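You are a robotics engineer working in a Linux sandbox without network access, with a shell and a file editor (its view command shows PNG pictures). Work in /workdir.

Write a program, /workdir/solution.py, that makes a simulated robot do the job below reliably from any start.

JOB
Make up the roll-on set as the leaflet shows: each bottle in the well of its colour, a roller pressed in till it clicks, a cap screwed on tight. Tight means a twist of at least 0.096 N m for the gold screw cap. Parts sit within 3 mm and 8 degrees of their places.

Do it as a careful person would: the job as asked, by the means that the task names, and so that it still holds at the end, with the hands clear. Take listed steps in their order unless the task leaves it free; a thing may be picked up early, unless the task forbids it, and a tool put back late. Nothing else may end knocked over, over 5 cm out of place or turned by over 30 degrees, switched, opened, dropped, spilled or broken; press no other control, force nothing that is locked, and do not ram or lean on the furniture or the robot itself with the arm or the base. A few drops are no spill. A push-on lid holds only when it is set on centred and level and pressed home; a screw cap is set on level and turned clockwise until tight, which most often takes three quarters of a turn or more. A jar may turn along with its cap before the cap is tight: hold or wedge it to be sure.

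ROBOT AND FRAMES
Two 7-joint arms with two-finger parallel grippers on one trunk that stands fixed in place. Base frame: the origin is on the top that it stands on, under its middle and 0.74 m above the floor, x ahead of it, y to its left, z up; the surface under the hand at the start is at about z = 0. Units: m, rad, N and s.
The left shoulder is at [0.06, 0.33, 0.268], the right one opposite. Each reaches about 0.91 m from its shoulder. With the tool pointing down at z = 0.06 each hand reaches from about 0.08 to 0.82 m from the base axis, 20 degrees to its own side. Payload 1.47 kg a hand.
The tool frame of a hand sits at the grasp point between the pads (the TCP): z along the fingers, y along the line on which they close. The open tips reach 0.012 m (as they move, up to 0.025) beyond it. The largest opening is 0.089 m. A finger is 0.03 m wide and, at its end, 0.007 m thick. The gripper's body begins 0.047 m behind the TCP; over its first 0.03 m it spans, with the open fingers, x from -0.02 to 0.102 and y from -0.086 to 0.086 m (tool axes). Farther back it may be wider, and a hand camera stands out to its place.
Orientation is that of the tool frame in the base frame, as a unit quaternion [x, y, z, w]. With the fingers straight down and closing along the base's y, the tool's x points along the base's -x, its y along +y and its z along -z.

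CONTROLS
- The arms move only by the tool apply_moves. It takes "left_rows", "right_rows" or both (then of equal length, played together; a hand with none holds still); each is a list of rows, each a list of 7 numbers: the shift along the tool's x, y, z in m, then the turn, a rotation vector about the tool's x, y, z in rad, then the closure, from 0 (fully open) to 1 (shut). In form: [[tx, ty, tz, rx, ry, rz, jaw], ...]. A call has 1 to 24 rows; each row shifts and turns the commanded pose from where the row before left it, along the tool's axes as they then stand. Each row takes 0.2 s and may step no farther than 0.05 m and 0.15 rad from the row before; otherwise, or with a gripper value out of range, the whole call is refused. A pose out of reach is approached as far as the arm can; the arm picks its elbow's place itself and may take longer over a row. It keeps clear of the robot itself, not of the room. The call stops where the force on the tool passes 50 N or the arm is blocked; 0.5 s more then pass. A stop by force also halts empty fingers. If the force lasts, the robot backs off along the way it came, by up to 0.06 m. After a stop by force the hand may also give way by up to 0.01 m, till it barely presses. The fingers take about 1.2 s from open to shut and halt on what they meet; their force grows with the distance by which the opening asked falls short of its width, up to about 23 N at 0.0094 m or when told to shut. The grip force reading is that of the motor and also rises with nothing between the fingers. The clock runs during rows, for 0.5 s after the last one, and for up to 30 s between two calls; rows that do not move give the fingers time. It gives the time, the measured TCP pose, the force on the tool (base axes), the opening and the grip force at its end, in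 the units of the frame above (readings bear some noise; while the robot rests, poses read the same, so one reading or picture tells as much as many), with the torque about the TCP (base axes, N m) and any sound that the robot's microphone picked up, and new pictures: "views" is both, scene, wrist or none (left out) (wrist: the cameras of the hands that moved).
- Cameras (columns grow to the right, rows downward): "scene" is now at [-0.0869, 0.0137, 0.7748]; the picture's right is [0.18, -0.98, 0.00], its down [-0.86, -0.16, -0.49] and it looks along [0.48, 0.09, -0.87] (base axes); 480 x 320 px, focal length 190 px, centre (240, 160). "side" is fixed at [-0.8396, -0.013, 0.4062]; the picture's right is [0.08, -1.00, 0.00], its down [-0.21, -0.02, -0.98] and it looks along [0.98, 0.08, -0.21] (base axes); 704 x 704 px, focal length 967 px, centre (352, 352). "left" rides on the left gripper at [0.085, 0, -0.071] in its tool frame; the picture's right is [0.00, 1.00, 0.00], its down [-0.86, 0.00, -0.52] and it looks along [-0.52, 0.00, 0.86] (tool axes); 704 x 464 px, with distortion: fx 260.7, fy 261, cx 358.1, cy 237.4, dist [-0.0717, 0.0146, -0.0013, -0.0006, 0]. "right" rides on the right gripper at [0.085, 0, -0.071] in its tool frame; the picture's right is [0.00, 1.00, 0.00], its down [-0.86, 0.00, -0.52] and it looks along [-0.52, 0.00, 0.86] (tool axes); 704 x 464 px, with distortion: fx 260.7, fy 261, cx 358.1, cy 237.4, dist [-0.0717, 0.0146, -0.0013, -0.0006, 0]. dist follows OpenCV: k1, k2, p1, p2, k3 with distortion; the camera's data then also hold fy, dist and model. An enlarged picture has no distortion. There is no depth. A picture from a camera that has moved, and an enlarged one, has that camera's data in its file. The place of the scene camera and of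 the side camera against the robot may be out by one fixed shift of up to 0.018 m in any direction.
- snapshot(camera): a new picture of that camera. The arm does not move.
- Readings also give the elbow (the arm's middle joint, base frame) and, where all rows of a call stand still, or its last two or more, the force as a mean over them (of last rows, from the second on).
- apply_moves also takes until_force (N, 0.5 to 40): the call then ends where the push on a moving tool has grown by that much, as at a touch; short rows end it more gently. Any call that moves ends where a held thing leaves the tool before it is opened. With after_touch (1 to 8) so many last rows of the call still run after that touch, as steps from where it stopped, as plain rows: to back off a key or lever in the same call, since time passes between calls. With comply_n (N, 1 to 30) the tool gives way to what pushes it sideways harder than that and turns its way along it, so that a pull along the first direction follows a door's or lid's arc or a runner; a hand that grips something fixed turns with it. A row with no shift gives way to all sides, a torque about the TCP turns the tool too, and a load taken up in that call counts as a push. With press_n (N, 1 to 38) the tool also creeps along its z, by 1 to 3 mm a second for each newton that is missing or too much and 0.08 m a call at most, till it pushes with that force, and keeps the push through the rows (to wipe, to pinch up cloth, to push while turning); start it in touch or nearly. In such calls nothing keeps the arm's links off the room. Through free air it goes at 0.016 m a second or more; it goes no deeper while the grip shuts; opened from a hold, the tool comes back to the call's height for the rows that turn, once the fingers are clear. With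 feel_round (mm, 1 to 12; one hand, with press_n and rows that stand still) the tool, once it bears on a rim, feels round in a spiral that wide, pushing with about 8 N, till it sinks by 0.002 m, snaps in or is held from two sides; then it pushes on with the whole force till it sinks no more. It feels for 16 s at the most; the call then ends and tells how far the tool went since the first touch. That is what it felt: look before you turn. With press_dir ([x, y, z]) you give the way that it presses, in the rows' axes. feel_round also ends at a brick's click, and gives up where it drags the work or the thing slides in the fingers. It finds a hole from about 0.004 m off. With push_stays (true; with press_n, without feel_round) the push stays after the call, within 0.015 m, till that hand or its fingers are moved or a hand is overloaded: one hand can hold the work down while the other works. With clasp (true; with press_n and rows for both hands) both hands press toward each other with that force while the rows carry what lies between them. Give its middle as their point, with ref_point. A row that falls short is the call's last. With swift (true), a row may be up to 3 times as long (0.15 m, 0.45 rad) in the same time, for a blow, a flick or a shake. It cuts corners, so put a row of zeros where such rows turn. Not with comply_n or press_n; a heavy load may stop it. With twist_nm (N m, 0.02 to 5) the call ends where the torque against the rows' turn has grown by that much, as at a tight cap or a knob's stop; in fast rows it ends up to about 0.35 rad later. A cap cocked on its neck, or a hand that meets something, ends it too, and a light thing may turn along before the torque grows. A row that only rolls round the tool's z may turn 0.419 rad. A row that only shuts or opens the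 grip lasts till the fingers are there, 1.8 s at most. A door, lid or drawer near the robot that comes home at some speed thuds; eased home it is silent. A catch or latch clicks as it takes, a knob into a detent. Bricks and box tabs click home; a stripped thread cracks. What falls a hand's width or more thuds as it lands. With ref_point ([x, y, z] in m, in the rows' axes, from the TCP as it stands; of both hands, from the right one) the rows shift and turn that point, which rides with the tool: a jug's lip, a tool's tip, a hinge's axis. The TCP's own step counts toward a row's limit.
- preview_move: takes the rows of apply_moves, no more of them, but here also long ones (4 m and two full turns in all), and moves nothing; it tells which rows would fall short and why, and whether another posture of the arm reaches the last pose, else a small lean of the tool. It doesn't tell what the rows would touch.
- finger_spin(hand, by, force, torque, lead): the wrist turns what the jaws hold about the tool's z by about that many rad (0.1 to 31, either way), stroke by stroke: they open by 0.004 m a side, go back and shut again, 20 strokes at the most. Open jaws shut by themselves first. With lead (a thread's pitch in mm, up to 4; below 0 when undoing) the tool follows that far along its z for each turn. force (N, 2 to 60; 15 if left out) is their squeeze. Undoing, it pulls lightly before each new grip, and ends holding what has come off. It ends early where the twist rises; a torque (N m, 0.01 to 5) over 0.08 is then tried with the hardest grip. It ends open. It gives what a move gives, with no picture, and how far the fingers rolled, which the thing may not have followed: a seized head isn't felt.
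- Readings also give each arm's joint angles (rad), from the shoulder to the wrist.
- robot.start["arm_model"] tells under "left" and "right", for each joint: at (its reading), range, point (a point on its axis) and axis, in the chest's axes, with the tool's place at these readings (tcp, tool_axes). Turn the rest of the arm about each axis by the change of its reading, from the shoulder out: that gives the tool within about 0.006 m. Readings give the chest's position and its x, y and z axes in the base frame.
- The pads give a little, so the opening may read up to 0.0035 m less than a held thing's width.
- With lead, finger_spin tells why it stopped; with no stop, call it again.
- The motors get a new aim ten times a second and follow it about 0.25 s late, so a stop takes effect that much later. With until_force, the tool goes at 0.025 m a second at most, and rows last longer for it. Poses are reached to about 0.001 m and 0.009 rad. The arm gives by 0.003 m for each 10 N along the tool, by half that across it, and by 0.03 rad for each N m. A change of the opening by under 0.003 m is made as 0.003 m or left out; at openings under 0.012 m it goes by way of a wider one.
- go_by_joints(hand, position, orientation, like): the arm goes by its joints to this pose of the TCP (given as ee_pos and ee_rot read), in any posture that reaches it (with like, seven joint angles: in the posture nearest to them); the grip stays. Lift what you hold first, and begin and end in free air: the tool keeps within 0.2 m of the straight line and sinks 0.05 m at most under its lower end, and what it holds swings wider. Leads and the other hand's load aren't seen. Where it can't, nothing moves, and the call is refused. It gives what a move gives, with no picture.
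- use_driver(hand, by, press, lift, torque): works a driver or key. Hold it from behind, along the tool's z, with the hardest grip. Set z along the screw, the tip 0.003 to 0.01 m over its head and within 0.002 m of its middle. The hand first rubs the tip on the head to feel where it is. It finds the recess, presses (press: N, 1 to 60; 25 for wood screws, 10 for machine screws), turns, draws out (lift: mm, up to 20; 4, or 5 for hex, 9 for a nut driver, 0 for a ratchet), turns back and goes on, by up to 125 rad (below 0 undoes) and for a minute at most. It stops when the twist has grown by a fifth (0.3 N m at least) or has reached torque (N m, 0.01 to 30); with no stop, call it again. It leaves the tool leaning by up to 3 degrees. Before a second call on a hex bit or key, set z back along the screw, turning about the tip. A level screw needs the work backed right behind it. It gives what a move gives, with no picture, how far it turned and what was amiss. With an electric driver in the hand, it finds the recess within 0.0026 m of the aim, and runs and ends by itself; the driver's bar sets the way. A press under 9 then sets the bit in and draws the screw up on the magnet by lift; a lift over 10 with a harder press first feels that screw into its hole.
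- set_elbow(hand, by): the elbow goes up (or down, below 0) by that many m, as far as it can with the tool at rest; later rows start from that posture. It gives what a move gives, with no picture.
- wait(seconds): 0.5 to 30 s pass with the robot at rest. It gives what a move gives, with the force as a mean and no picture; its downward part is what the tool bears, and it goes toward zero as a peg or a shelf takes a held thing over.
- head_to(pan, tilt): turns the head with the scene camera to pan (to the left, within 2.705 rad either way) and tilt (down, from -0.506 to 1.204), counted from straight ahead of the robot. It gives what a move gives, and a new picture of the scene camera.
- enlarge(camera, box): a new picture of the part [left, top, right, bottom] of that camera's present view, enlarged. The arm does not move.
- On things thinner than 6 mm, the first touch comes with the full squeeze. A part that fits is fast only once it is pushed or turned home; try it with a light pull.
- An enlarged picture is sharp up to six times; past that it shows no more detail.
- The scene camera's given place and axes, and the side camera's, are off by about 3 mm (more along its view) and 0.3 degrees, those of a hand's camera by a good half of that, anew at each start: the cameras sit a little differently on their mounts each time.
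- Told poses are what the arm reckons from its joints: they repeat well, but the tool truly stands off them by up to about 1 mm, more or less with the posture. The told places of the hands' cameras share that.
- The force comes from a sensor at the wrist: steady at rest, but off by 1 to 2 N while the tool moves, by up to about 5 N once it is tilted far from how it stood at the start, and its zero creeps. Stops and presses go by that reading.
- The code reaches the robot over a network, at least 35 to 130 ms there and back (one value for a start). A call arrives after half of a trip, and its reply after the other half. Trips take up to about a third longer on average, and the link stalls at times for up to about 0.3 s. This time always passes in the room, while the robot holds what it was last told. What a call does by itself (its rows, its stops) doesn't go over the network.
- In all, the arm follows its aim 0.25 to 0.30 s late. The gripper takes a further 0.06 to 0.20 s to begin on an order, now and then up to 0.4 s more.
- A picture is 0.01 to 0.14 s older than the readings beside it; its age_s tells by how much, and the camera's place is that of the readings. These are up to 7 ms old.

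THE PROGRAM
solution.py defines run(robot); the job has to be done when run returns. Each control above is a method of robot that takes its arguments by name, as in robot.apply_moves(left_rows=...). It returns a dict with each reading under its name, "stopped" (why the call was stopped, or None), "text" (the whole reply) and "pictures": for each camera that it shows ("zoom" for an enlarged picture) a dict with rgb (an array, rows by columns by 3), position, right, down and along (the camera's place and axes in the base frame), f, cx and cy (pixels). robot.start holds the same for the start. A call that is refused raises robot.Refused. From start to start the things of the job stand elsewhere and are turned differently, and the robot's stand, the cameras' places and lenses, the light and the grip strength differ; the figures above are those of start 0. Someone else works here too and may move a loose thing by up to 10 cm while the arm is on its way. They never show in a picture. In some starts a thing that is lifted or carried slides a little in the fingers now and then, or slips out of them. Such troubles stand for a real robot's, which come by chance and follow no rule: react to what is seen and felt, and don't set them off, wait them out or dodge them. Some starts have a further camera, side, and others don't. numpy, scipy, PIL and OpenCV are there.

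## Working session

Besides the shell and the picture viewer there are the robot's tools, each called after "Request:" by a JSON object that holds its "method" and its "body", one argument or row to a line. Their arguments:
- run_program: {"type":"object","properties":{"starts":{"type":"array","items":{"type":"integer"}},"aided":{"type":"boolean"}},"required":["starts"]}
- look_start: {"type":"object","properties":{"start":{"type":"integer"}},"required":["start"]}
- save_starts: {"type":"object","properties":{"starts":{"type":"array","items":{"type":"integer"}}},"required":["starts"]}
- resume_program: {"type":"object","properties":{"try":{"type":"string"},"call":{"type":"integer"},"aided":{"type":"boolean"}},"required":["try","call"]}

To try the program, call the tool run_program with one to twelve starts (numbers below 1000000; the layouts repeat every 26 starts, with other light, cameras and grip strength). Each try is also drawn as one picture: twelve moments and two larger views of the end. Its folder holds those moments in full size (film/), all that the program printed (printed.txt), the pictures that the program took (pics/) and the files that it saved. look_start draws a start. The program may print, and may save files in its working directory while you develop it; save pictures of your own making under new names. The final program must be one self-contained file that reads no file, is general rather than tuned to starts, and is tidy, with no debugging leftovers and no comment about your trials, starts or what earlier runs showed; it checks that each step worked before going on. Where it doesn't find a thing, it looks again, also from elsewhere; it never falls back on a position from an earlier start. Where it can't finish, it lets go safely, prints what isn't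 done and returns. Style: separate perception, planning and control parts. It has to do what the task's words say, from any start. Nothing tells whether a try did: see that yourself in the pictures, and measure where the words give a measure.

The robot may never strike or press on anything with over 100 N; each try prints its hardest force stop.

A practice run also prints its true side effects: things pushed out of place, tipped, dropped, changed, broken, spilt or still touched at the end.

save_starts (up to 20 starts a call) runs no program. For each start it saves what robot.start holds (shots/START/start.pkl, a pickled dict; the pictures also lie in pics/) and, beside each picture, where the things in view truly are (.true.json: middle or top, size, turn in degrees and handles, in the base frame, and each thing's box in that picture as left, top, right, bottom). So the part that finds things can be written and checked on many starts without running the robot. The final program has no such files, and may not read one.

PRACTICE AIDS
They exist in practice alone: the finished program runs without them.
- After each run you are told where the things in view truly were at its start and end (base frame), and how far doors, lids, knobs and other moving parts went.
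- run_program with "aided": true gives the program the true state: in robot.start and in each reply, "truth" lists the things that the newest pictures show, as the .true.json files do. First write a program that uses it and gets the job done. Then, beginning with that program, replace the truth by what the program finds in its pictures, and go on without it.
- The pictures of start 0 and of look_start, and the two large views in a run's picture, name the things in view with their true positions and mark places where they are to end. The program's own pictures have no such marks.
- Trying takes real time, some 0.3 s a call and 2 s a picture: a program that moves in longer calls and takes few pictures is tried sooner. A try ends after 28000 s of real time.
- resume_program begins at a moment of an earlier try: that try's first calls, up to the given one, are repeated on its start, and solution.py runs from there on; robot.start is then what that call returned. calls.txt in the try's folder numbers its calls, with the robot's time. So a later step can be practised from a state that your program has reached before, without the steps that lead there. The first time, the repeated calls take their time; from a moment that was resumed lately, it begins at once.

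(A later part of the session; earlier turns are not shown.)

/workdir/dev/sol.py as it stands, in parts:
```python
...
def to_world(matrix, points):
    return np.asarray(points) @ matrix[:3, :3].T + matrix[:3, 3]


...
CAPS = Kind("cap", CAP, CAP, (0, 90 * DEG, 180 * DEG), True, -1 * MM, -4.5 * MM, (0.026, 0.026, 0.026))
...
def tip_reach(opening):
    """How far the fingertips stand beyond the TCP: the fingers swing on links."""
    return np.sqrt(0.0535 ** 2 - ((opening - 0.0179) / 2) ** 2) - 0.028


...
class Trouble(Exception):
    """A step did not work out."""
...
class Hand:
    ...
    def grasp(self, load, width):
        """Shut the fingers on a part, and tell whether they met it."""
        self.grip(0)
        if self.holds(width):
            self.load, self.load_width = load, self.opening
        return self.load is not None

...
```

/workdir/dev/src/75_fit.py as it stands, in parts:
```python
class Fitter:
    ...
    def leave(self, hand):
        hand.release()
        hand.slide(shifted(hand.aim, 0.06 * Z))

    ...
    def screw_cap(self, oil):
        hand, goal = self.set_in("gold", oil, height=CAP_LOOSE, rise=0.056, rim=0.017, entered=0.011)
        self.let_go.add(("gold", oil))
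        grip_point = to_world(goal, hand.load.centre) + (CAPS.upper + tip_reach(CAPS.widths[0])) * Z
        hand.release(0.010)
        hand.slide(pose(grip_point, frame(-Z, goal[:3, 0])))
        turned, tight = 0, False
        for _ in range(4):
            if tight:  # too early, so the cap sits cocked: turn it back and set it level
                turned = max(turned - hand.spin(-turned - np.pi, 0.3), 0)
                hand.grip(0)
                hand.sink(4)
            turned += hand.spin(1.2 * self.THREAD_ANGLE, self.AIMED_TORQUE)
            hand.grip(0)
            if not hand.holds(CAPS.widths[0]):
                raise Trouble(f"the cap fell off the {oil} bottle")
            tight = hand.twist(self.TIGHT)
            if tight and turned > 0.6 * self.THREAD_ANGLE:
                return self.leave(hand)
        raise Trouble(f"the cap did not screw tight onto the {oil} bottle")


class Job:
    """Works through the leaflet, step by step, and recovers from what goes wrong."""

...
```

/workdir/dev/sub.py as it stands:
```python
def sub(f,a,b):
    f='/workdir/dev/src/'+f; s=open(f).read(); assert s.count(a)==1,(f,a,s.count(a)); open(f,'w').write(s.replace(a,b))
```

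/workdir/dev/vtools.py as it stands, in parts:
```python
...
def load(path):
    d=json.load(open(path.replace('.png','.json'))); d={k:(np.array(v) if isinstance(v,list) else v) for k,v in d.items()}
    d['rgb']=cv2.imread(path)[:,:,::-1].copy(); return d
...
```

```bash
cd /workdir; cat dev/src/50_plan.py
```

```text
OTHER = {"left": "right", "right": "left"}
FIT, PASS, SHIFT, PUSH, ROLL = "fit", "pass", "shift", "push", "roll"
LEAST_COSTS = {FIT: 0, PASS: 1, SHIFT: 4, PUSH: 6, ROLL: 6.5}
HOVER = 0.08
STANDOFF = 0.055
OPEN_PLACE = np.array([0.04, 0.15, 0])


@dataclass(eq=False)
class Grasps:
    """Holds on a part that share a use and a width; `tools` are the tool's poses in the part's frame.

    The use is to FIT the part from above, to PASS it to the other hand, or just to SHIFT it into the open.
    The open fingers have to clear `span`, and they shut to `width`.
    """
    use: str
    span: float
    width: float
    tools: np.ndarray
    costs: np.ndarray


def all_round(kind, use, span, width, holds):
    """Grasps from (tool, cost) pairs, repeated round the part's axis."""
    rolls = np.array([pose(rotation=turn(Z, roll * DEG)) for roll in range(0, 360, 15 if kind.round else 90)])
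    tools, costs = map(np.array, zip(*holds))
    return Grasps(use, span, width, (rolls[:, None] @ tools).reshape(-1, 4, 4), np.tile(costs, len(rolls)) + LEAST_COSTS[use])


def pad_pose(pitch, tip, width):
    """The tool's pose with the middle of its fingertips at `tip`; pitch 0 is from the top, 90 degrees from the side."""
    return pose(tip, turn(Y, pitch + np.pi)) @ pose((0, 0, -tip_reach(width)))


@functools.cache
def direct_grasps(kind):
    """Holds on the upper portion along the axis, and holds on the lower portion that leave the upper one free."""
    upper_width, lower_width, widest = kind.widths
    fitting = [(pad_pose(0, (kind.upper + short) * Z, upper_width), 100 * short)
               for short in np.array((0, 1.5, 3.5) if kind is ROLLERS else (0, 5)) * MM]
    pitches = {ROLLERS: (90, 180), CAPS: (90, 105, 165, 180), BOTTLES: (90, 105, 120, 135)}[kind]
    depths = {ROLLERS: (6, 4.5), CAPS: (8, 5), BOTTLES: (8, 3.5, -1)}[kind]
    passing = []
    for degrees, depth in itertools.product(pitches, depths):
        pitch = degrees * DEG
        corner = -depth * MM * (135 - degrees) / 45 if degrees < 150 else FINGER_HALF_WIDTH * (degrees - 120) / 60
        tip = corner + FINGER_HALF_WIDTH * np.cos(pitch), 0, kind.lower - FINGER_HALF_WIDTH * np.sin(pitch)
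        cost = 0.08 * (depths[0] - depth) + 0.02 * min(degrees - 90, 180 - degrees)
        passing.append((pad_pose(pitch, tip, lower_width) @ pose(rotation=turn(Z, np.pi)), cost))
    span = max(lower_width, widest - 3 * MM)
    return all_round(kind, FIT, upper_width, upper_width, fitting), all_round(kind, PASS, span, lower_width, passing)


@functools.cache
def shifting_grasps(kind):
    """Holds across the middle from any side, and holds from one flat end to the other."""
    middle, families = (-2.2 * MM if kind is ROLLERS else 0) * Z, []
    for endwise in (False,) if kind is ROLLERS else (False, True):
        width, holds = kind.length if endwise else kind.widths[2], []
        for pitch, flipped, depth, aside in itertools.product(
                (90,) if endwise else range(0, 181, 15), (False, True), (7, 5), (0, -4, 4, -8, 8, -11, 11)):
            tool = pose(middle, turn(X, endwise * 90 * DEG)) @ pad_pose(pitch * DEG, (0, 0, 0), width)
            cost = 0.1 * (7 - depth) + 0.006 * aside ** 2 + 0.6 * endwise
            holds.append((tool @ pose((aside * MM, 0, depth * MM), turn(Z, np.pi * flipped)), cost))
        families.append(all_round(kind, SHIFT, width, width, holds))
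    return families


def backed_off(tool, distance):
    return tool @ pose((0, 0, -distance))


def short_of(tool):
    """Where a taking hand waits: back and to one side, so that its camera sees the part from two ways as it comes."""
    return tool @ pose((-0.025, 0, -STANDOFF))


@dataclass(eq=False)
class Pick:
    """A plan to take up a part, or to push or roll it by a `shove` of the tool; `hold` is the tool's pose in the part's frame.

    With the head at `pan`, the arm goes by its joints to `posture`, where the tool is `back` short of the hold,
    and slides on from there.
    """
    part: Part
    use: str
    hold: np.ndarray
    width: float
    opening: float
    cost: float
    shove: np.ndarray = field(default_factory=lambda: np.zeros(3))
    side: str = None
    posture: np.ndarray = None
    back: float = HOVER
    pan: float = None

    @property
    def tool(self):
        return self.part.pose @ self.hold


def roomy(tools, costs, bodies, hand, also=np.zeros((0, 4))):
    """The indices and costs of the best tool poses for which a hand has room, also on its way in."""
    leans = np.arccos(np.clip(-tools[:, 2, 2], -1, 1))
    sweep = np.vstack([hand - (0, 0, back, 0) for back in (0, 0.012, 0.035, HOVER)] + [also])
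    sweep[:, 3] += 0.03 * np.maximum(-sweep[:, 2], 0)
    kept = np.flatnonzero(leans < 50 * DEG)
    for spheres, most in ((hand[hand[:, 2] > hand[:, 2].max() - 3 * MM], 400), (hand, 150), (sweep, 40)):
        gaps = gaps_to(bodies, placed(tools[kept], spheres), spheres[:, 3], horizon=0.004)
        totals = costs[kept] + 2 * leans[kept] ** 2 + 0.5 * np.maximum(3 - gaps / MM, 0)
        order = [i for i in np.argsort(totals) if gaps[i] > 1.2 * MM][:most]
        kept, totals = kept[order], totals[order]
    return zip(kept, totals)


def clear_picks(part, grasps, bodies):
    """The picks among these grasps for which the hand has room as it comes in open and then shuts."""
    tools, shut, picks = part.pose @ grasps.tools, hand_spheres(grasps.width, fine=True), []
    for slack, cramped in ((0.012, 0), (0.007, 0.4), (0.004, 1.2)):
        opening = min(grasps.span + slack, FULL_OPENING)
        picks += [Pick(part, grasps.use, grasps.tools[i], grasps.width, opening, cost)
                  for i, cost in roomy(tools, grasps.costs + cramped, bodies, hand_spheres(opening, fine=True), shut)]
    return picks


# Rings of points that mark out the room which a hand needs over a place.
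FUNNEL = np.array([radius * heading(angle) + height * Z for angle in np.arange(16) * np.pi / 8 for radius, height in
                   np.array([(15, 4), (28, 4), (41, 4), (54, 4), (60, 40), (90, 90), (130, 140)]) * MM])


def crowding(bodies, places):
    """The share of the hand's room over each place that things take up."""
    points = (places[:, None] + FUNNEL).reshape(-1, 1, 3)
    return (gaps_to(bodies, points, 0) < 2 * MM).reshape(len(places), -1).mean(1)


def pushing_tools(part, way):
    """Tool poses, with their costs, for shut fingertips that stand behind a part, flat or edgewise to its way."""
    heights, across = to_world(part.pose, part.solid.corners)[:, 2], np.cross(Z, way)
    height = min(np.ptp(heights), 0.028)
    rear = -(part.solid.corners @ (way @ part.pose[:3, :3])).min()
    tips = fingers(0).corners
    leans = [turn(way, lean * DEG) for lean in (0, 20, -20, 35, -35, 47, -47)] + [turn(across, lean * DEG) for lean in (25, -25)]
    for lean, facing in itertools.product(leans, (across, -across, way, -way)):
        rotation, edgewise = lean @ frame(-Z, facing), abs(facing @ way)
        depths = tips @ rotation[2]
        lowest = rotation @ tips[depths < depths.min() + MM].mean(0)
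        for level, behind, aside in itertools.product((0.3, 0.5, 0.75), (4, 7, 10, 13), (0, 5, -5, 10, -10)):
            tip = part.centre * (1, 1, 0) + (heights.min() + level * height) * Z + aside * MM * across
            tip -= (rear + (behind + 6 * edgewise) * MM) * way
            yield pose(tip - lowest, rotation), 15 * (level - 0.35) ** 2 + 0.005 * (1 + 3 * edgewise) * aside ** 2 + 0.5 * edgewise


def rolling_tools(part, way):
    """Tool poses, with their costs, for shut fingertips that stand just over a lying part."""
    corners = to_world(part.pose, part.solid.corners)
    top = corners[corners[:, 2] > corners[:, 2].max() - 0.3 * MM].mean(0)
    for facing, ahead in itertools.product((way, -way), (-4, 0, 5)):
        yield pose(top + (tip_reach(0) + 2 * MM) * Z + ahead * MM * way, frame(-Z, facing)), 0.05 * (ahead + 4)


def ways_out(part, bodies, open_place, ways, shortest, longest):
    """The best free shift of a part along each way, with its cost, those toward the most room first."""
    corners, runs, shifts = to_world(part.pose, part.solid.corners), np.arange(0, longest + MM, 0.005), []
    foot = np.r_[part.centre[:2], corners[:, 2].min()]
    for way in ways:
        gaps = gaps_to(bodies, corners[corners[:, 2] > foot[2] + 3 * MM] + runs[:, None, None] * way, 0)
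        free = np.cumprod(gaps > min(gaps[0], 1.5 * MM) - 0.5 * MM) > 0
        ends = foot + np.outer(runs[free & (runs > shortest - MM)], way)
        if len(ends):
            costs = 10 * crowding(bodies, ends) + 6 * (norm(ends - open_place) - norm(foot - open_place)) + 5 * norm(ends - foot)
            shifts.append((costs.min(), ends[costs.argmin()] - foot))
    return sorted(shifts, key=lambda pair: pair[0])


def clear_shoves(part, use, bodies, open_place):
    """Ways to push a part toward where there is more room, or to roll it there: the fingers then go twice as far."""
    ways, hand, picks = list(map(heading, np.arange(24) * 15 * DEG)), hand_spheres(0, fine=True), []
    if use == PUSH:
        tools_for, shoves = pushing_tools, ways_out(part, bodies, open_place, ways, 0.025, 0.08)[:12]
    else:
        ways = [way for way in ways if part.kind.round and abs(part.axis[2]) < 0.5 and abs(way @ part.axis) < 0.35]
        tools_for, shoves = rolling_tools, [(cost, 2 * shift) for cost, shift in ways_out(part, bodies, open_place, ways, 0.015, 0.015)]
    for cost, shove in shoves:
        tools, costs = map(np.array, zip(*tools_for(part, unit(shove))))
        for i, total in roomy(tools, costs + LEAST_COSTS[use] + cost, bodies + [part], hand):
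            track = np.array([shifted(tools[i], share * shove) for share in np.linspace(0, 1, 7)])
            if gaps_to(bodies, placed(track, hand), hand[:, 3]).min() > 1.2 * MM:
                picks.append(Pick(part, use, inverse(part.pose) @ tools[i], 0, 0, total, shove))
    return picks


class Planner:
    """Chooses holds, postures and places for the two arms in a scene."""

    def __init__(self, arms, scene):
        self.arms, self.scene = arms, scene
        self.meetings = {}

    def space(self, side, spheres=None, other=None):
        """The room for one arm; without `other`, the other arm is taken to make way."""
        if other is None:
            other = self.arms[OTHER[side]].shoulder[None], Arm.LINK_RADII[:1] + ARM_BERTH
        spheres = hand_spheres(0.04) if spheres is None else spheres
        return Space(self.arms[side], spheres, self.scene.bodies(), self.scene.robot_bodies, other)

    def picks(self, part, use):
        bodies = self.scene.bodies(but=part) + [arm.guard for arm in self.arms.values()]
        if use in (PUSH, ROLL):
            return clear_shoves(part, use, bodies, to_world(self.scene.board, OPEN_PLACE))
        families = shifting_grasps(part.kind) if use == SHIFT else direct_grasps(part.kind)
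        return [pick for grasps in families if grasps.use == use for pick in clear_picks(part, grasps, bodies)]

    def pick(self, parts, postures, shunned=(), uses=tuple(LEAST_COSTS)):
        """The best way to get at one of these parts, or None; ways like the shunned picks cost more."""
        best, least = None, np.inf
        for use in uses:
            picks = [pick for part in parts if least > LEAST_COSTS[use] + 0.8 for pick in self.picks(part, use)]
            for pick, side in itertools.product(sorted(picks, key=lambda pick: pick.cost)[:300], postures):
                cost = pick.cost + sum(drawback(pick, side, earlier) for earlier in shunned)
                for back, detour in ((HOVER, 0), (2 * HOVER, 0.8)):
                    if cost + detour + 0.3 < least:
                        posture, effort = self.space(side, hand_spheres(pick.opening)).best_posture(
                            backed_off(pick.tool, back), postures[side], then=[pick.tool, shifted(pick.tool, pick.shove)])
                        if cost + detour + 0.4 * effort < least and self.berth(side, posture, postures) is not None:
                            least = cost + detour + 0.4 * effort
                            best = replace(pick, cost=least, side=side, posture=posture, back=back, pan=self.scene.pan)
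        return best

    def pick_at_any_pan(self, parts, postures, shunned):
        """The best pick; for a part close by, the head may turn so that the plate under its mast is out of the way."""
        present, best = self.scene.pan, None
        bearings = [np.arctan2(part.centre[1], part.centre[0]) for part in parts if norm(part.centre) < 0.14]
        for pan in [self.scene.usual_pan] + [bearing - np.copysign(np.pi / 2, bearing) for bearing in bearings]:
            if best is None or best.cost > 3:
                self.scene.turn_mast(pan)
                pick = self.pick(parts, postures, shunned)
                if best is None or pick and pick.cost < best.cost - 0.2:
                    best = pick
        self.scene.turn_mast(present)
        return best

    def meeting_tools(self, load):
        """Poses for the giving tool such that both tools lean alike, with a cost for each place."""
        axis = load[:3, 2]
        pitch = angle_between(Z, -axis)
        places = itertools.product((0.2, 0.27, 0.34, 0.41), (-0.12, -0.04, 0.04, 0.12, 0.2, 0.28), (0.11, 0.15, 0.2, 0.27, 0.34))
        for place, way, skew in itertools.product(places, np.arange(0, 360, 30) * DEG, (0, -20 * DEG, 20 * DEG)):
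            along = np.sin(pitch / 2 + skew) * heading(way) - np.cos(pitch / 2 + skew) * Z
            rotation = frame(along, -Z)
            over_stand = FURNITURE["stand"].distance(to_local(self.scene.board, np.array([place]) * (1, 1, 0)))[0] < 0.03
            yield pose(place - rotation @ load[:3, 3], rotation), 8 * place[2] + abs(skew) + 0.7 * over_stand

    def ranked_meetings(self, giver, load, kind):
        """Meeting places with their costs, in the order of their ease for both arms; it is kept for like holds."""
        key = giver, round(angle_between(Z, load[:3, 2]) / (15 * DEG))
        if key not in self.meetings:
            toward, ranked = unit(self.arms[OTHER[giver]].shoulder - self.arms[giver].shoulder), []
            for tool, cost in self.meeting_tools(load):
                if unit(tool[:3, 2] * (1, 1, 0)) @ toward > 0.4:
                    tools = tool, taking_tools(tool, tool @ load, kind)[0]
                    for side, goal in zip((giver, OTHER[giver]), tools):
                        cost += awkwardness(self.arms[side].postures(goal, 0.2)).min(initial=np.inf)
                    ranked.append((cost, tool))
            self.meetings[key] = sorted((pair for pair in ranked if np.isfinite(pair[0])), key=lambda pair: pair[0])
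        return self.meetings[key]

    def meetings_for(self, giver, load, postures):
        """Costs, postures of the giver, and postures of the taker short of the part, for passing on a held part."""
        taker, kind = OTHER[giver], load.kind
        giving = np.vstack([hand_spheres(kind.widths[1] + 0.012), cover(load)])
        taking, space = hand_spheres(kind.widths[2] + 0.012), self.space(giver, giving)
        for cost, tool in self.ranked_meetings(giver, load.pose, kind)[:300]:
            if gaps_to(space.bodies, placed(tool[None], giving), giving[:, 3])[0] < 0.02:
                continue
            give, effort = space.best_posture(tool, postures[giver], 0.02, then=[backed_off(tool, STANDOFF)])
            if give is None:
                continue
            other = self.space(taker, taking, space.occupied(give, ARM_BERTH))
            retreat = self.arms[giver].follow(give, backed_off(tool, STANDOFF))
            for goal in taking_tools(tool, tool @ load.pose, kind):
                take, other_effort = other.best_posture(short_of(goal), postures[taker], 0.02, then=[goal])
                if take is None or not hands_clear(tool, giving, goal, taking):
                    continue
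                gaps = (other.gaps(take)[0], self.space(giver, giving, other.occupied(take, ARM_BERTH)).gaps(retreat)[0],
                        self.space(taker, taking).gaps(self.arms[taker].follow(take, goal), sliding=True)[0] - 0.008)
                if min(gaps) > 0.008:
                    yield cost + 0.3 * (effort + other_effort) + 30 * np.maximum(0.045 - np.array(gaps), 0).sum(), give, take

    def meetings_by_ease(self, giver, load, postures):
        found = itertools.islice(self.meetings_for(giver, load, postures), 16)
        return [meeting[1:] for meeting in sorted(found, key=lambda meeting: meeting[0])]

    def parks(self, side):
        """Postures in which an arm waits high above the table."""
        arm, space = self.arms[side], self.space(side, hand_spheres(FULL_OPENING))
        outward = np.sign(arm.shoulder[1])
        for degrees, radius in itertools.product((-10, 10, -30, 50, 100), (0.3, 0.26)):
            way = heading(outward * degrees * DEG)
            postures = arm.postures(pose(arm.shoulder * (1, 1, 0) + radius * way + 0.33 * Z, frame(-Z, -way)))
            for posture in postures[np.argsort(awkwardness(postures))[:1]]:
                if space.gaps(posture)[0] > 0.025:
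                    yield posture

    def berth(self, side, posture, postures):
        """A posture for the other arm, its present one if that will do, that leaves room for this one's."""
        other = OTHER[side]
        centres, radii = self.space(side, hand_spheres(FULL_OPENING)).occupied(posture)
        for berth in itertools.chain([postures[other]], self.parks(other)):
            if gaps_between(centres[None], radii, *self.space(other, hand_spheres(FULL_OPENING)).occupied(berth))[0] > 0.03 + ARM_BERTH:
                return berth
        return None

    def reach(self, side, tools, start, spheres=None, back=HOVER):
        """Of several tool poses, the easiest to come down to, and the posture `back` short of it."""
        space, options = self.space(side, spheres), []
        for tool, cost in tools:
            posture, effort = space.best_posture(backed_off(tool, back), start, then=[tool])
            if posture is not None and space.gaps(posture)[0] > 0.01:
                options.append((cost + effort, tool, posture))
        return min(options, key=lambda option: option[0])[1:] if options else (None, None)

    def open_places(self):
        """Places on the table in front of the board where a part can be laid, the roomiest and most central first."""
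        offsets = np.array(list(itertools.product(np.arange(-0.2, 0.25, 0.02), np.arange(-0.02, 0.1, 0.02), [0.0])))
        places = to_world(self.scene.board, OPEN_PLACE + offsets)
        return places[np.argsort(crowding(self.scene.bodies(), places) + 0.05 * norm(offsets))]


def resting_pose(part, place):
    """The pose in which a part rests at a place, turned as little as may be from its present one."""
    rest = min(part.kind.rests, key=lambda rest: abs(rest - angle_between(part.axis, Z)))
    axis = np.cos(rest) * Z + np.sin(rest) * unit(part.axis * (1, 1, 0))
    rotation = turn(unit(np.cross(part.axis, axis)), angle_between(part.axis, axis)) @ part.pose[:3, :3]
    return pose(place + resting_height(part.kind, rotation) * Z, rotation)


def yawed(at, angle):
    return pose(at[:3, 3], turn(Z, angle) @ at[:3, :3])


def likeness(a, b):
    return np.exp(-(norm(a[:3, 3] - b[:3, 3]) / 0.03) ** 2 - (norm(rotation_between(a, b)) / 0.6) ** 2)


def drawback(pick, side, earlier):
    """The cost of a pick that is like an earlier one, or that shoves a part back the way it came."""
    repeating = likeness(pick.tool, earlier.tool) if (earlier.side, earlier.use) == (side, pick.use) else 0
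    undoing = max(-unit(pick.shove) @ unit(earlier.shove), 0) if norm(pick.part.centre - earlier.part.centre) < 0.1 else 0
    return 3 * repeating + 2 * undoing


def taking_tools(giving_tool, held, kind):
    """The two poses in which the other hand takes a part's upper portion, closing across the giver's fingers."""
    reach = to_local(held, to_world(giving_tool, fingers(kind.widths[1]).corners))
    top = reach[norm(reach[:, :2]) < 0.035, 2].max()
    tip = held @ pose((0, 0, max(kind.upper, top + 3 * MM) + tip_reach(kind.widths[0])))
    return [pose(tip[:3, 3], frame(-tip[:3, 2], sign * giving_tool[:3, 1])) for sign in (1, -1)]


def hands_clear(tool, spheres, other_tool, other_spheres):
    """Whether two hands keep apart, leaving aside their fingertips, which interlace."""
    bulk, other_bulk = (hand[hand[:, 2] < -0.03] for hand in (spheres, other_spheres))
    return gaps_between(placed(tool[None], bulk), bulk[:, 3], placed(other_tool[None], other_bulk)[0], other_bulk[:, 3])[0] > 0.008
```

```bash
cd /workdir; cat dev/ev.sh; cat dev/tr.sh; dev/ev.sh 054_start186 200 | tail -60; cat dev/log.py dev/full.py dev/inject.py
```

```text
#!/bin/bash
# usage: ev.sh run_start  -> condensed events
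grep -v "checkpoint\|press \|held \|lined\|snap\|taken\|twist True\|rose to the torque\|stopped in row.*FORCE" /workdir/runs/$1/events.txt | sed -E "s/surveyed.*/surveyed/; s/ 'attempt',//" | cut -c1-${2:-170}
#!/bin/bash
# usage: tr.sh run lo hi
awk -v lo=$2 -v hi=$3 '$1>=lo && $1<=hi' /workdir/runs/$1/trace.txt | grep apply_moves | sed -E "s/\[[-0-9., ]{40,}\] (\[[^]]*\] [0-9.]+)/\1/; s/the force on the tool changed by as much as was asked/FORCE/; s/; the commanded.*//; s/apply_moves //; s/'(left|right)_rows': //" | cut -c1-200
#306 t399 r625  pick pale roller left fit [0.317 0.112 0.088] tilt 0 flat 0 cost 0.3 open 36 pitch 0 lean 0 back 0.08 
#318 t426 r650 STEP press_roller blue
#318 t426 r650  pick pale roller left pass [0.391 0.048 0.009] tilt 100 flat 1 cost 2.6 open 22 pitch 90 lean 10 back 0.08 
#325 t439 r662 SETBACK the pale roller left the left hand ['attempt', 'press_roller', 'set_in', 'fetch', 'take_up', 'retreat', 'slide', 'settle']
#355 t463 r704 surveyed
#355 t463 r704 STEP press_roller blue
#355 t463 r704  pick pale roller left pass [ 0.326 -0.026  0.009] tilt 100 flat 1 cost 1.4 open 27 pitch 90 lean 10 back 0.08 
#396 t534 r782 STEP press_roller purple
#396 t534 r783  pick pale roller right pass [ 0.093 -0.169  0.009] tilt 101 flat 1 cost 3.7 open 22 pitch 90 lean 18 back 0.08 
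#438 t599 r864 STEP screw_cap red
#438 t599 r864  pick gold cap left pass [0.574 0.503 0.013] tilt 90 flat 1 cost 1.2 open 38 pitch 90 lean 0 back 0.08 
#473 t700 r1041    spin 12.095 [-1.1  0.4 -8.2]
#478 t706 r1051 STEP screw_cap green
#478 t706 r1052  pick gold cap left pass [0.388 0.406 0.013] tilt 90 flat 1 cost 1.9 open 38 pitch 90 lean 0 back 0.08 
#510 t755 r1139 INJECTED drop cap 2
#511 t756 r1141 SETBACK injected drop ['attempt', 'screw_cap', 'set_in', 'feel_in']
#539 t782 r1191 surveyed
#539 t782 r1191 STEP screw_cap green
#539 t782 r1191  pick gold cap left fit [0.318 0.112 0.096] tilt 0 flat 0 cost 0.2 open 48 pitch 0 lean 0 back 0.08 
#548 t863 r1318    spin 15.08 [-1.1  1.8  0.8]
#557 t872 r1340    twist False [ 0.04 -0.03 -0.01]
#558 t933 r1455    spin 15.08 [-2.1  1.4  1.1]
#567 t942 r1476    twist False [ 0.02 -0.02 -0.01]
#568 t1003 r1594    spin 15.08 [-1.2 -0.3  1.7]
#577 t1012 r1613    twist False [ 0.08 -0.03 -0.02]
#578 t1064 r1711    spin 15.08 [-0.8 -0.   1.9]
#587 t1072 r1733    twist False [ 0.07 -0.03 -0.02]
#587 t1072 r1733 SETBACK the cap did not screw tight onto the green bottle ['attempt', 'screw_cap']
#613 t1098 r1785 surveyed
#613 t1098 r1785 STEP screw_cap blue
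#613 t1098 r1786  pick gold cap left pass [ 0.092 -0.044  0.022] tilt 90 flat 1 cost 2.1 open 38 pitch 105 lean 15 back 0.08 
#655 t1232 r2052    spin 12.287 [ 0.1  0.3 -7.7]
#660 t1238 r2067 STEP screw_cap purple
#660 t1238 r2067  pick gold cap left pass [0.169 0.141 0.013] tilt 90 flat 1 cost 2.4 open 38 pitch 90 lean 15 back 0.08 
#695 t1353 r2299    spin 12.479 [ 0.2  0.3 -8.8]
#700 t1359 r2312 STEP screw_cap green
#700 t1359 r2312  pick gold cap right fit [0.318 0.112 0.096] tilt 0 flat 0 cost 0.3 open 48 pitch 0 lean 0 back 0.08 
#708 t1431 r2452    spin 15.08 [-89.8 -91.7  -1.4]
#717 t1439 r2475    twist False [-0.04 -0.02  0.03]
#718 t1501 r2613    spin 15.08 [-91.4 -92.2  -2.3]
#727 t1509 r2642    twist False [-0.11 -0.06  0.03]
#728 t1571 r2800    spin 15.08 [-90.5 -92.4  -1. ]
#737 t1579 r2823    twist False [-0.14 -0.03  0.03]
#738 t1641 r2957    spin 15.08 [-89.7 -91.   -1. ]
#747 t1649 r2979    twist False [-0.14 -0.07  0.03]
#747 t1649 r2979 SETBACK the cap did not screw tight onto the green bottle ['attempt', 'screw_cap']
#772 t1673 r3027 surveyed
#772 t1673 r3027 STEP screw_cap green
#772 t1673 r3027  pick gold cap left fit [0.318 0.112 0.096] tilt 0 flat 0 cost 0.2 open 48 pitch 0 lean 0 back 0.08 
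#781 t1755 r3165    spin 15.08 [-90.1 -90.3  -1.3]
#790 t1763 r3189    twist False [ 0.09 -0.04 -0.03]
#791 t1825 r3317    spin 15.08 [-90.6 -89.5  -1.4]
#800 t1833 r3345    twist False [ 0.1  -0.04 -0.03]
#801 t1895 r3478    spin 15.08 [-90.5 -89.9   0.3]
#810 t1903 r3499    twist False [ 0.06 -0.06 -0.02]
#811 t1955 r3601    spin 15.08 [-91.7 -89.3   2.7]
#820 t1964 r3625    twist False [ 0.02 -0.08 -0.03]
#820 t1964 r3625 SETBACK the cap did not screw tight onto the green bottle ['attempt', 'screw_cap']
#845 t1989 r3682 surveyed
#847 t2002 r3696 END
import time, pickle
np.set_printoptions(precision=4,suppress=True,linewidth=200)
T0=time.time(); RR=[None]
def note(*a):
    R=RR[0]
    with open('events.txt','a') as f: print('#%d t%.0f r%.0f'%(R.n,R.last['time'],time.time()-T0),*a,file=f)
class Logged:
    """dev: counts calls and prints stops and sounds"""
    def __init__(self,robot,verbose=False): self.r=robot; RR[0]=self; self.start=robot.start; self.Refused=robot.Refused; self.n=0; self.quiet=False; self.verbose=verbose; self.last=robot.start; self.truth=robot.start.get('truth')
    def __getattr__(self,name):
        f=getattr(self.r,name)
        def call(**k):
            try: rep=f(**k)
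            except self.Refused as e:
                note('  refused',name,e)
                raise
            self.n+=1
            if 'time' in rep:
                self.last=rep; side=k.get('hand') or ('left' if 'left_rows' in k else 'right' if 'right_rows' in k else None)
                if side:
                    a={x:(np.round(v,3).tolist() if x in ('like','position') else np.round(np.sum(v,0)[:6],4).tolist()+[len(v),round(v[-1][6],2)] if 'rows' in x else v) for x,v in k.items() if x not in ('orientation','hand','press_dir')}
                    with open('trace.txt','a') as t: print(self.n,rep['time'],name,side,a,'->',rep[side+'_ee_pos'],rep[side+'_joint angles'],rep[side+'_ft_force'],rep[side+'_opening'],rep['stopped'] or '',file=t)
            if rep.get('truth'): self.truth=rep['truth']
            snd=[l for l in rep['text'].split('\n') if 'sound' in l.lower() or 'hear' in l.lower()]
            if (rep.get('stopped') or snd) and not self.quiet: note('  %s: %s %s'%(name,(rep.get('stopped') or '').replace('; the commanded pose now lies on the row\'s line, as far along as the tool got','').replace('the force on the tool changed by as much as was asked','FORCE'),snd or ''))
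            return rep
        return call
def things(R):
    t=R.truth; return t['things'] if isinstance(t,dict) else t
def true_near(R,p,word=''):
    T=[t for t in things(R) if word in t['name']]
    if not T: return None
    t=min(T,key=lambda t:norm(np.array(t['centre'])-p)); return (p-t['centre'])*1e3,t['tilt'],t['yaw']
def setup(robot):
    R=Logged(robot); hands={s:Hand(R,s) for s in OTHER}; A={s:h.arm for s,h in hands.items()}
    scene=Scene(A.values(),robot.start['head pan, tilt'][0]); P=Planner(A,scene); arms=Arms(R,hands,P); S=Surveyor(arms,P,scene); H=Handler(arms,P,scene,S)
    return R,hands,scene,P,arms,S,H
def bare_hand(robot,side):
    R=Logged(robot); h=Hand.__new__(Hand); h.robot,h.side=R,side; h.read(robot.start); h.aim=h.pose; h.asked_opening=0; h.load=None
    return R,h
def tail(R): return ' | '.join(l for l in R.last['text'].split('\n') if not l.startswith(('left','right','chest','head','time')))

def checkpoint(R,hands,scene,name):
    parts=lambda L:[(p.colour,p.pose,p.flat) for p in L]
    st=dict(start=R.start,mast=scene.mast.pose,board=scene.board,wells=scene.wells,leaflet=scene.leaflet.pose,loose=parts(scene.loose),stacks=dict(scene.stacks),n=R.n,
        hands={s:dict(white=h.camera.white,offset=h.camera.offset,aim=h.aim,asked=h.asked_opening,load=h.load and (h.load.colour,h.load.pose)) for s,h in hands.items()})
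    pickle.dump(st,open(f'ckpt_{name}.pkl','wb')); note('checkpoint',name,'call',R.n)
def restore(robot,path):
    st=pickle.load(open('/workdir/runs/'+path+'.pkl','rb'))
    class Shim:
        start=st['start']; Refused=robot.Refused
        def __getattr__(self,n): return getattr(robot,n)
    R,hands,scene,P,arms,S,H=setup(Shim()); R.n=st['n']
    M=st.get('mast',scene.mast.pose); scene.turn_mast(np.arctan2(M[1,0],M[0,0]))
    scene.board,scene.wells,scene.leaflet=st['board'],st['wells'],Body('leaflet',LEAFLET,st['leaflet'])
    scene.loose=[Part(*p) for p in st['loose']]; scene.stacks={c:L if isinstance(L,int) else len(L) for c,L in st['stacks'].items()}
    rep=robot.start if 'left_ee_pos' in robot.start else R.wait(seconds=0.5)
    for s,h in hands.items():
        d=st['hands'][s]; h.read(rep); h.camera.white,h.camera.offset,h.aim,h.asked_opening=d['white'],d['offset'],d['aim'],d['asked']; h.load=d['load'] and Part(*d['load']); h.load_width=h.opening
    return R,hands,scene,P,arms,S,H
def explain(P,hand,other,q):
    sp=P.space(hand.side,hand.spheres()); c,r=sp.occupied(q); oc,orr=P.space(other.side,other.spheres()).occupied(other.posture); out={}
    for b in P.scene.robot_bodies:
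        d=b.distance(c[2:])-r[2:]; out[b.name+'%.0f'%np.sign(b.centre[1])]=(round(d.min()*1e3),int(d.argmin()+2))
    d=norm(c[:,None]-oc)-r[:,None]-orr; out['other']=(round(d.min()*1e3),[int(i) for i in np.unravel_index(d.argmin(),d.shape)])
    return out
import traceback
RESUMES={}
MAX_REAL=3600; Job.MOST_SETBACKS=5
def instrument(R,job):
    global fit_held
    def truth_of(part):
        if not R.truth: return None
        word=part.kind.name if part.kind is not BOTTLES else part.colour+' roll'
        T=[t for t in things(R) if word in t['name']]
        return min(T,key=lambda t:norm(np.array(t['centre'])-part.centre)) if T else None
    plain=fit_held; HELD=[]
    def fh(part,tool,views,freedom):
        got=plain(part,tool,views,freedom); t=truth_of(part); A=tool[:3,:3]
        note('  held',part.name,len(views),'fit',got and ((got.centre-part.centre)@A*1e3).round(1),got and round(((got.axis-part.axis)@A)@np.cross(Y,part.axis@A)/DEG,1),
             'true',t and (((np.array(t['centre'])-part.centre)@A*1e3).round(1),t['tilt'],round(angle_between(part.axis,Z)/DEG)))
        HELD.append(dict(n=R.n,colour=part.colour,pose=part.pose,tool=tool,truth=t,views=len(views),openings={s:h.opening for s,h in job.hands.items()},poses={s:h.pose for s,h in job.hands.items()},cams={s:(h.camera.white,h.camera.offset) for s,h in job.hands.items()}))
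        pickle.dump(HELD,open('held.pkl','wb'))
        return got
    fit_held=fh
    def wrap(cls,name,before=None,after=None):
        f=getattr(cls,name)
        def g(*a,**k):
            if before: before(*a,**k)
            r=f(*a,**k)
            if after: after(r,*a,**k)
            return r
        setattr(cls,name,g)
    G={}
    def lined(goal,F,hand,colour,*a):
        G['goal']=goal; t=truth_of(Part(colour,job.scene.well(colour))) if hand.load.kind is not BOTTLES else None
        note('  lined',hand.side,'well-true',t and ((to_world(goal,hand.load.centre)-t['centre'])[:2]*1e3).round(1),'dz %.1f'%((to_world(goal,hand.load.centre)[2]-job.scene.well(colour)[2,3]-a[0])*1e3))
    wrap(Fitter,'line_up',after=lined)
    wrap(Hand,'press',after=lambda r,h,f,rows: note('   press',f,((h.pose[:3,3]-G['goal'][:3,3])@G['goal'][:3,:3]*(1e3,1e3,-1e3)).round(1),h.force,r))
    wrap(Hand,'spin',after=lambda r,h,*a: note('   spin',r,((h.pose[:3,3]-G['goal'][:3,3])*1e3).round(1)))
    wrap(Hand,'twist',after=lambda r,h,*a: note('   twist',r,h.moment))
    wrap(Handler,'approach',before=lambda H,hand,pk: note(' pick',pk.part.name,pk.side,pk.use,pk.part.centre.round(3),'tilt %.0f flat %d cost %.1f open %.0f pitch %.0f lean %.0f back %.2f'%(angle_between(pk.part.axis,Z)/DEG,pk.part.flat,pk.cost,pk.opening*1e3,angle_between(pk.hold[:3,2],-Z)/DEG,angle_between(pk.tool[:3,2],-Z)/DEG,pk.back),pk.shove.round(3) if pk.use in (PUSH,ROLL) else ''))
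    wrap(Handler,'confirmed',after=lambda r,H,hand,pk: r or note('  NOT AS THOUGHT','flipped' if any(p.colour==pk.part.colour for p in job.scene.loose) else 'gone'))
    wrap(Handler,'seize',after=lambda r,H,hand,pk: note('  taken' if r else '  MISSED',hand.opening))
    wrap(Arms,'turn_head',before=lambda A,pan: abs(pan-job.scene.pan)>0.03 and note('  HEAD',round(pan,2)))
    wrap(Handler,'lay_down',before=lambda H,hand: note(' lay down',hand.load.name))
    wrap(Surveyor,'survey',after=lambda r,S,colours,*a: note('surveyed',[(p.colour,p.centre.round(3).tolist(),round(angle_between(p.axis,Z)/DEG),int(p.flat)) for p in job.scene.loose if p.colour in colours]))
    def attempt(self,action,*arguments):
        if time.time()-T0>MAX_REAL: self.setbacks=99
        if action in self.steps: checkpoint(R,job.hands,job.scene,str(R.n)); note('STEP',action.__name__,*arguments)
        try: action(*arguments)
        except self.failures as trouble:
            self.setbacks+=1; print(f'#{R.n} Setback: {trouble}'); note('SETBACK',trouble,[f.name for f in traceback.extract_tb(trouble.__traceback__) if f.name not in 'g']); return False
        return True
    Job.attempt=attempt
def run(robot):
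    RESUME=next((p for t,p in RESUMES.items() if abs(t-robot.start['time'])<3),None)
    if RESUME:
        R,hands,scene,P,arms,S,H=restore(robot,RESUME); job=Job(R)
        job.hands,job.scene,job.arms,job.surveyor,job.handler=hands,scene,arms,S,H; F=job.fitter=Fitter(arms,P,scene,H); job.steps=F.seat_bottle,F.press_roller,F.screw_cap
        S.first_survey=lambda: None
    else:
        R=Logged(robot); job=Job(R)
    instrument(R,job)
    job.do(); job.finish(); note('END'); print('refusals',sum('refused' in l for l in open('events.txt'))); print('real %.0f s'%(time.time()-T0))


# dev: exercise the recovery paths by letting go of a part at chosen moments, and by hiding a sign of success once
Job.MOST_SETBACKS=8; MAX_REAL=3000
_feel,_spin,_press,_run=Fitter.feel_in,Hand.spin,Hand.press,run
COUNT={}; MODE=[0]
def feel_in(self,hand,goal,rim,entered):
    kind=hand.load.kind.name; COUNT[kind]=COUNT.get(kind,0)+1
    if COUNT[kind]==2 and MODE[0]<3:
        if MODE[0]==0: _feel(self,hand,goal,rim,entered)
        elif MODE[0]==1: hand.slide(shifted(goal,(rim+0.004)*Z))
        elif MODE[0]==2: hand.slide(shifted(goal,(rim+0.03)*Z))
        note('INJECTED drop',kind,MODE[0]); hand.release(); hand.asked_opening=0; raise Trouble('injected drop')
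    return _feel(self,hand,goal,rim,entered)
_twist=Hand.twist; FAKE=[0]
def spin(self,angle,torque):
    COUNT['spin']=COUNT.get('spin',0)+1
    if MODE[0]==3 and COUNT['spin']==1: note('INJECTED early stop'); FAKE[0]=1; return _spin(self,2.0,torque)
    return _spin(self,angle,torque)
def twist(self,torque):
    if FAKE[0]: FAKE[0]=0; return True
    return _twist(self,torque)
def press(self,force,rows):
    if MODE[0]==3 and COUNT.get('roller')==1 and rows==6 and COUNT.get('p',0)<8:
        COUNT['p']=COUNT.get('p',0)+1; note('INJECTED weak press'); _press(self,3,rows); return False
    return _press(self,force,rows)
Fitter.feel_in,Hand.twist,Hand.spin,Hand.press=feel_in,twist,spin,press
def run(robot):
    import os
    MODE[0]=int(os.getcwd().split('start')[-1])%4
    print('mode',MODE[0]); _run(robot)
```

```bash
cd /workdir/dev; cp -r src src_ctx11a; cat sub.py; python - <<'E'
from sub import sub
sub('75_fit.py','''        self.let_go.add(("gold", oil))
        grip_point = to_world(goal, hand.load.centre) + (CAPS.upper + tip_reach(CAPS.widths[0])) * Z
''','''        self.let_go.add(("gold", oil))
        cap = hand.load
        grip_point = to_world(goal, cap.centre) + (CAPS.upper + tip_reach(CAPS.widths[0])) * Z
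''')
sub('75_fit.py','''                return self.leave(hand)
        raise Trouble(f"the cap did not screw tight onto the {oil} bottle")
''','''                return self.leave(hand)
            if not tight and turned > 2 * self.THREAD_ANGLE and hand.grasp(cap, CAPS.widths[0]):
                self.let_go.remove(("gold", oil))
                raise Trouble(f"the cap did not catch the thread of the {oil} bottle")
        raise Trouble(f"the cap did not screw tight onto the {oil} bottle")
''')
E
sed -n 84,112p src/75_fit.py; ls /workdir/runs | tail -30; cat /workdir/runs/054_start175/printed.txt | head -30
```

```text
def sub(f,a,b):
    f='/workdir/dev/src/'+f; s=open(f).read(); assert s.count(a)==1,(f,a,s.count(a)); open(f,'w').write(s.replace(a,b))
    def press_roller(self, oil):
        hand, _ = self.set_in("pale", oil, height=ROLLER_HOME, rise=0.05, rim=0.0095, entered=0.0055)
        self.let_go.add(("pale", oil))
        clicked = any(hand.press(force, 6) for force in range(9, 31, 3))
        hand.slide(shifted(hand.aim, 0.004 * Z))
        self.leave(hand)
        if not clicked:
            raise Trouble(f"the roller did not click into the {oil} bottle")

    def screw_cap(self, oil):
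        hand, goal = self.set_in("gold", oil, height=CAP_LOOSE, rise=0.056, rim=0.017, entered=0.011)
        self.let_go.add(("gold", oil))
        cap = hand.load
        grip_point = to_world(goal, cap.centre) + (CAPS.upper + tip_reach(CAPS.widths[0])) * Z
        hand.release(0.010)
        hand.slide(pose(grip_point, frame(-Z, goal[:3, 0])))
        turned, tight = 0, False
        for _ in range(4):
            if tight:  # too early, so the cap sits cocked: turn it back and set it level
                turned = max(turned - hand.spin(-turned - np.pi, 0.3), 0)
                hand.grip(0)
                hand.sink(4)
            turned += hand.spin(1.2 * self.THREAD_ANGLE, self.AIMED_TORQUE)
            hand.grip(0)
            if not hand.holds(CAPS.widths[0]):
                raise Trouble(f"the cap fell off the {oil} bottle")
            tight = hand.twist(self.TIGHT)
            if tight and turned > 0.6 * self.THREAD_ANGLE:
                return self.leave(hand)
048_start75
049_start75
050_start75
051_start105
051_start106
051_start108
051_start110
051_start111
051_start112
051_start113
051_start119
051_start124
051_start125
051_start75
051_start89
052_start89
053_start134
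053_start136
053_start137
053_start138
053_start140
053_start147
053_start149
053_start175
054_start134
054_start147
054_start162
054_start163
054_start175
054_start186
mode 3
#139 Setback: the purple bottle left the left hand
#259 Setback: the roller did not click into the red bottle
#528 Setback: there is nothing under the gold cap
#574 Setback: the gold cap left the right hand
#760 Setback: the gold cap did not go into its place
#872 Setback: the gold cap did not go into its place
The set is made up.
refusals 0
real 2758 s
```

```bash
cd /workdir; dev/ev.sh 054_start175 220 | tail -50; ls runs/054_start175/pics | awk -F_ '$1>=690 && $1<=735'
```

```text
#293 t362 r553 surveyed
#293 t362 r553 STEP press_roller red
#293 t362 r553  pick pale roller left fit [0.308 0.031 0.088] tilt 0 flat 0 cost 0.4 open 36 pitch 0 lean 0 back 0.08 
#305 t390 r577 STEP press_roller green
#305 t390 r577  pick pale roller left pass [0.548 0.171 0.018] tilt 100 flat 1 cost 1.4 open 27 pitch 90 lean 10 back 0.08 
#343 t447 r650 STEP press_roller blue
#343 t447 r650  pick pale roller left pass [0.369 0.184 0.018] tilt 100 flat 1 cost 1.3 open 27 pitch 90 lean 10 back 0.08 
#383 t511 r721 STEP press_roller purple
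#383 t511 r722  pick pale roller right shift [ 0.135 -0.066  0.018] tilt 100 flat 1 cost 5.1 open 30 pitch 105 lean 5 back 0.08 
#390 t522 r732  lay down pale roller
#410 t554 r768 surveyed
#410 t554 r768  pick pale roller right pass [0.299 0.232 0.009] tilt 100 flat 1 cost 1.3 open 27 pitch 90 lean 10 back 0.08 
#445 t608 r833 STEP screw_cap red
#445 t608 r833  pick gold cap left pass [0.576 0.218 0.022] tilt 90 flat 1 cost 1.4 open 38 pitch 90 lean 0 back 0.08 
#479 t659 r906 INJECTED early stop
#480 t667 r922    spin 2.007 [-1.8  0.5 -0.6]
#482 t677 r941    spin 3.142 [-0.9  1.4  6.9]
#486 t734 r1038    spin 12.165 [-1.5  1.7 -3.5]
#491 t739 r1048 STEP screw_cap green
#491 t739 r1048  pick gold cap left pass [0.653 0.276 0.022] tilt 90 flat 1 cost 1.4 open 38 pitch 90 lean 0 back 0.08 
#528 t791 r1126 SETBACK there is nothing under the gold cap ['attempt', 'screw_cap', 'set_in', 'feel_in', 'feel_in']
#532 t796 r1136  lay down gold cap
#567 t826 r1198 surveyed
#567 t826 r1198 STEP screw_cap green
#567 t826 r1199  pick gold cap right pass [ 0.229 -0.151  0.022] tilt 90 flat 1 cost 1.5 open 38 pitch 90 lean 15 back 0.08 
#574 t841 r1214 SETBACK the gold cap left the right hand ['attempt', 'screw_cap', 'set_in', 'fetch', 'take_up', 'retreat', 'slide', 'settle']
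#604 t869 r1268 surveyed
#604 t869 r1268 STEP screw_cap blue
#604 t869 r1269  pick gold cap left pass [ 0.237 -0.134  0.025] tilt 180 flat 1 cost 1.2 open 38 pitch 180 lean 0 back 0.08 
#650 t1020 r1517    spin 12.2 [-0.8  0.5 -7. ]
#655 t1026 r1526 STEP screw_cap purple
#655 t1026 r1527  pick gold cap right shift [0.148 0.081 0.008] tilt 94 flat 0 cost 5.9 open 38 pitch 75 lean 19 back 0.08 
#662 t1037 r1540  lay down gold cap
#683 t1067 r1586 surveyed
#683 t1067 r1586  pick gold cap left pass [0.364 0.299 0.013] tilt 90 flat 1 cost 1.4 open 38 pitch 90 lean 0 back 0.08 
#760 t1193 r1848 SETBACK the gold cap did not go into its place ['attempt', 'screw_cap', 'set_in', 'feel_in', 'feel_in']
#764 t1199 r1858  lay down gold cap
#793 t1227 r1922 surveyed
#793 t1227 r1922 STEP screw_cap purple
#793 t1227 r1923  pick gold cap left pass [0.273 0.174 0.013] tilt 90 flat 1 cost 1.9 open 38 pitch 90 lean 0 back 0.08 
#872 t1368 r2210 SETBACK the gold cap did not go into its place ['attempt', 'screw_cap', 'set_in', 'feel_in', 'feel_in']
#876 t1374 r2221  lay down gold cap
#905 t1402 r2279 surveyed
#905 t1402 r2279 STEP screw_cap green
#905 t1402 r2279  pick gold cap right pass [0.274 0.173 0.013] tilt 90 flat 1 cost 1.5 open 38 pitch 90 lean 0 back 0.08 
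#939 t1516 r2477    spin 12.497 [ 0.2 -0.5 -8.4]
#944 t1522 r2488 STEP screw_cap purple
#944 t1522 r2489  pick gold cap left pass [0.285 0.252 0.013] tilt 90 flat 1 cost 2.2 open 38 pitch 90 lean 15 back 0.08 
#977 t1629 r2735    spin 13.265 [-0.5 -0.  -7.1]
#983 t1641 r2758 END
698_zoom.json
698_zoom.png
699_zoom.json
699_zoom.png
714_zoom.json
714_zoom.png
728_left.json
728_left.png
729_zoom.json
729_zoom.png
730_zoom.json
730_zoom.png
732_right.json
732_right.png
734_left.json
734_left.png
735_zoom.json
735_zoom.png
```

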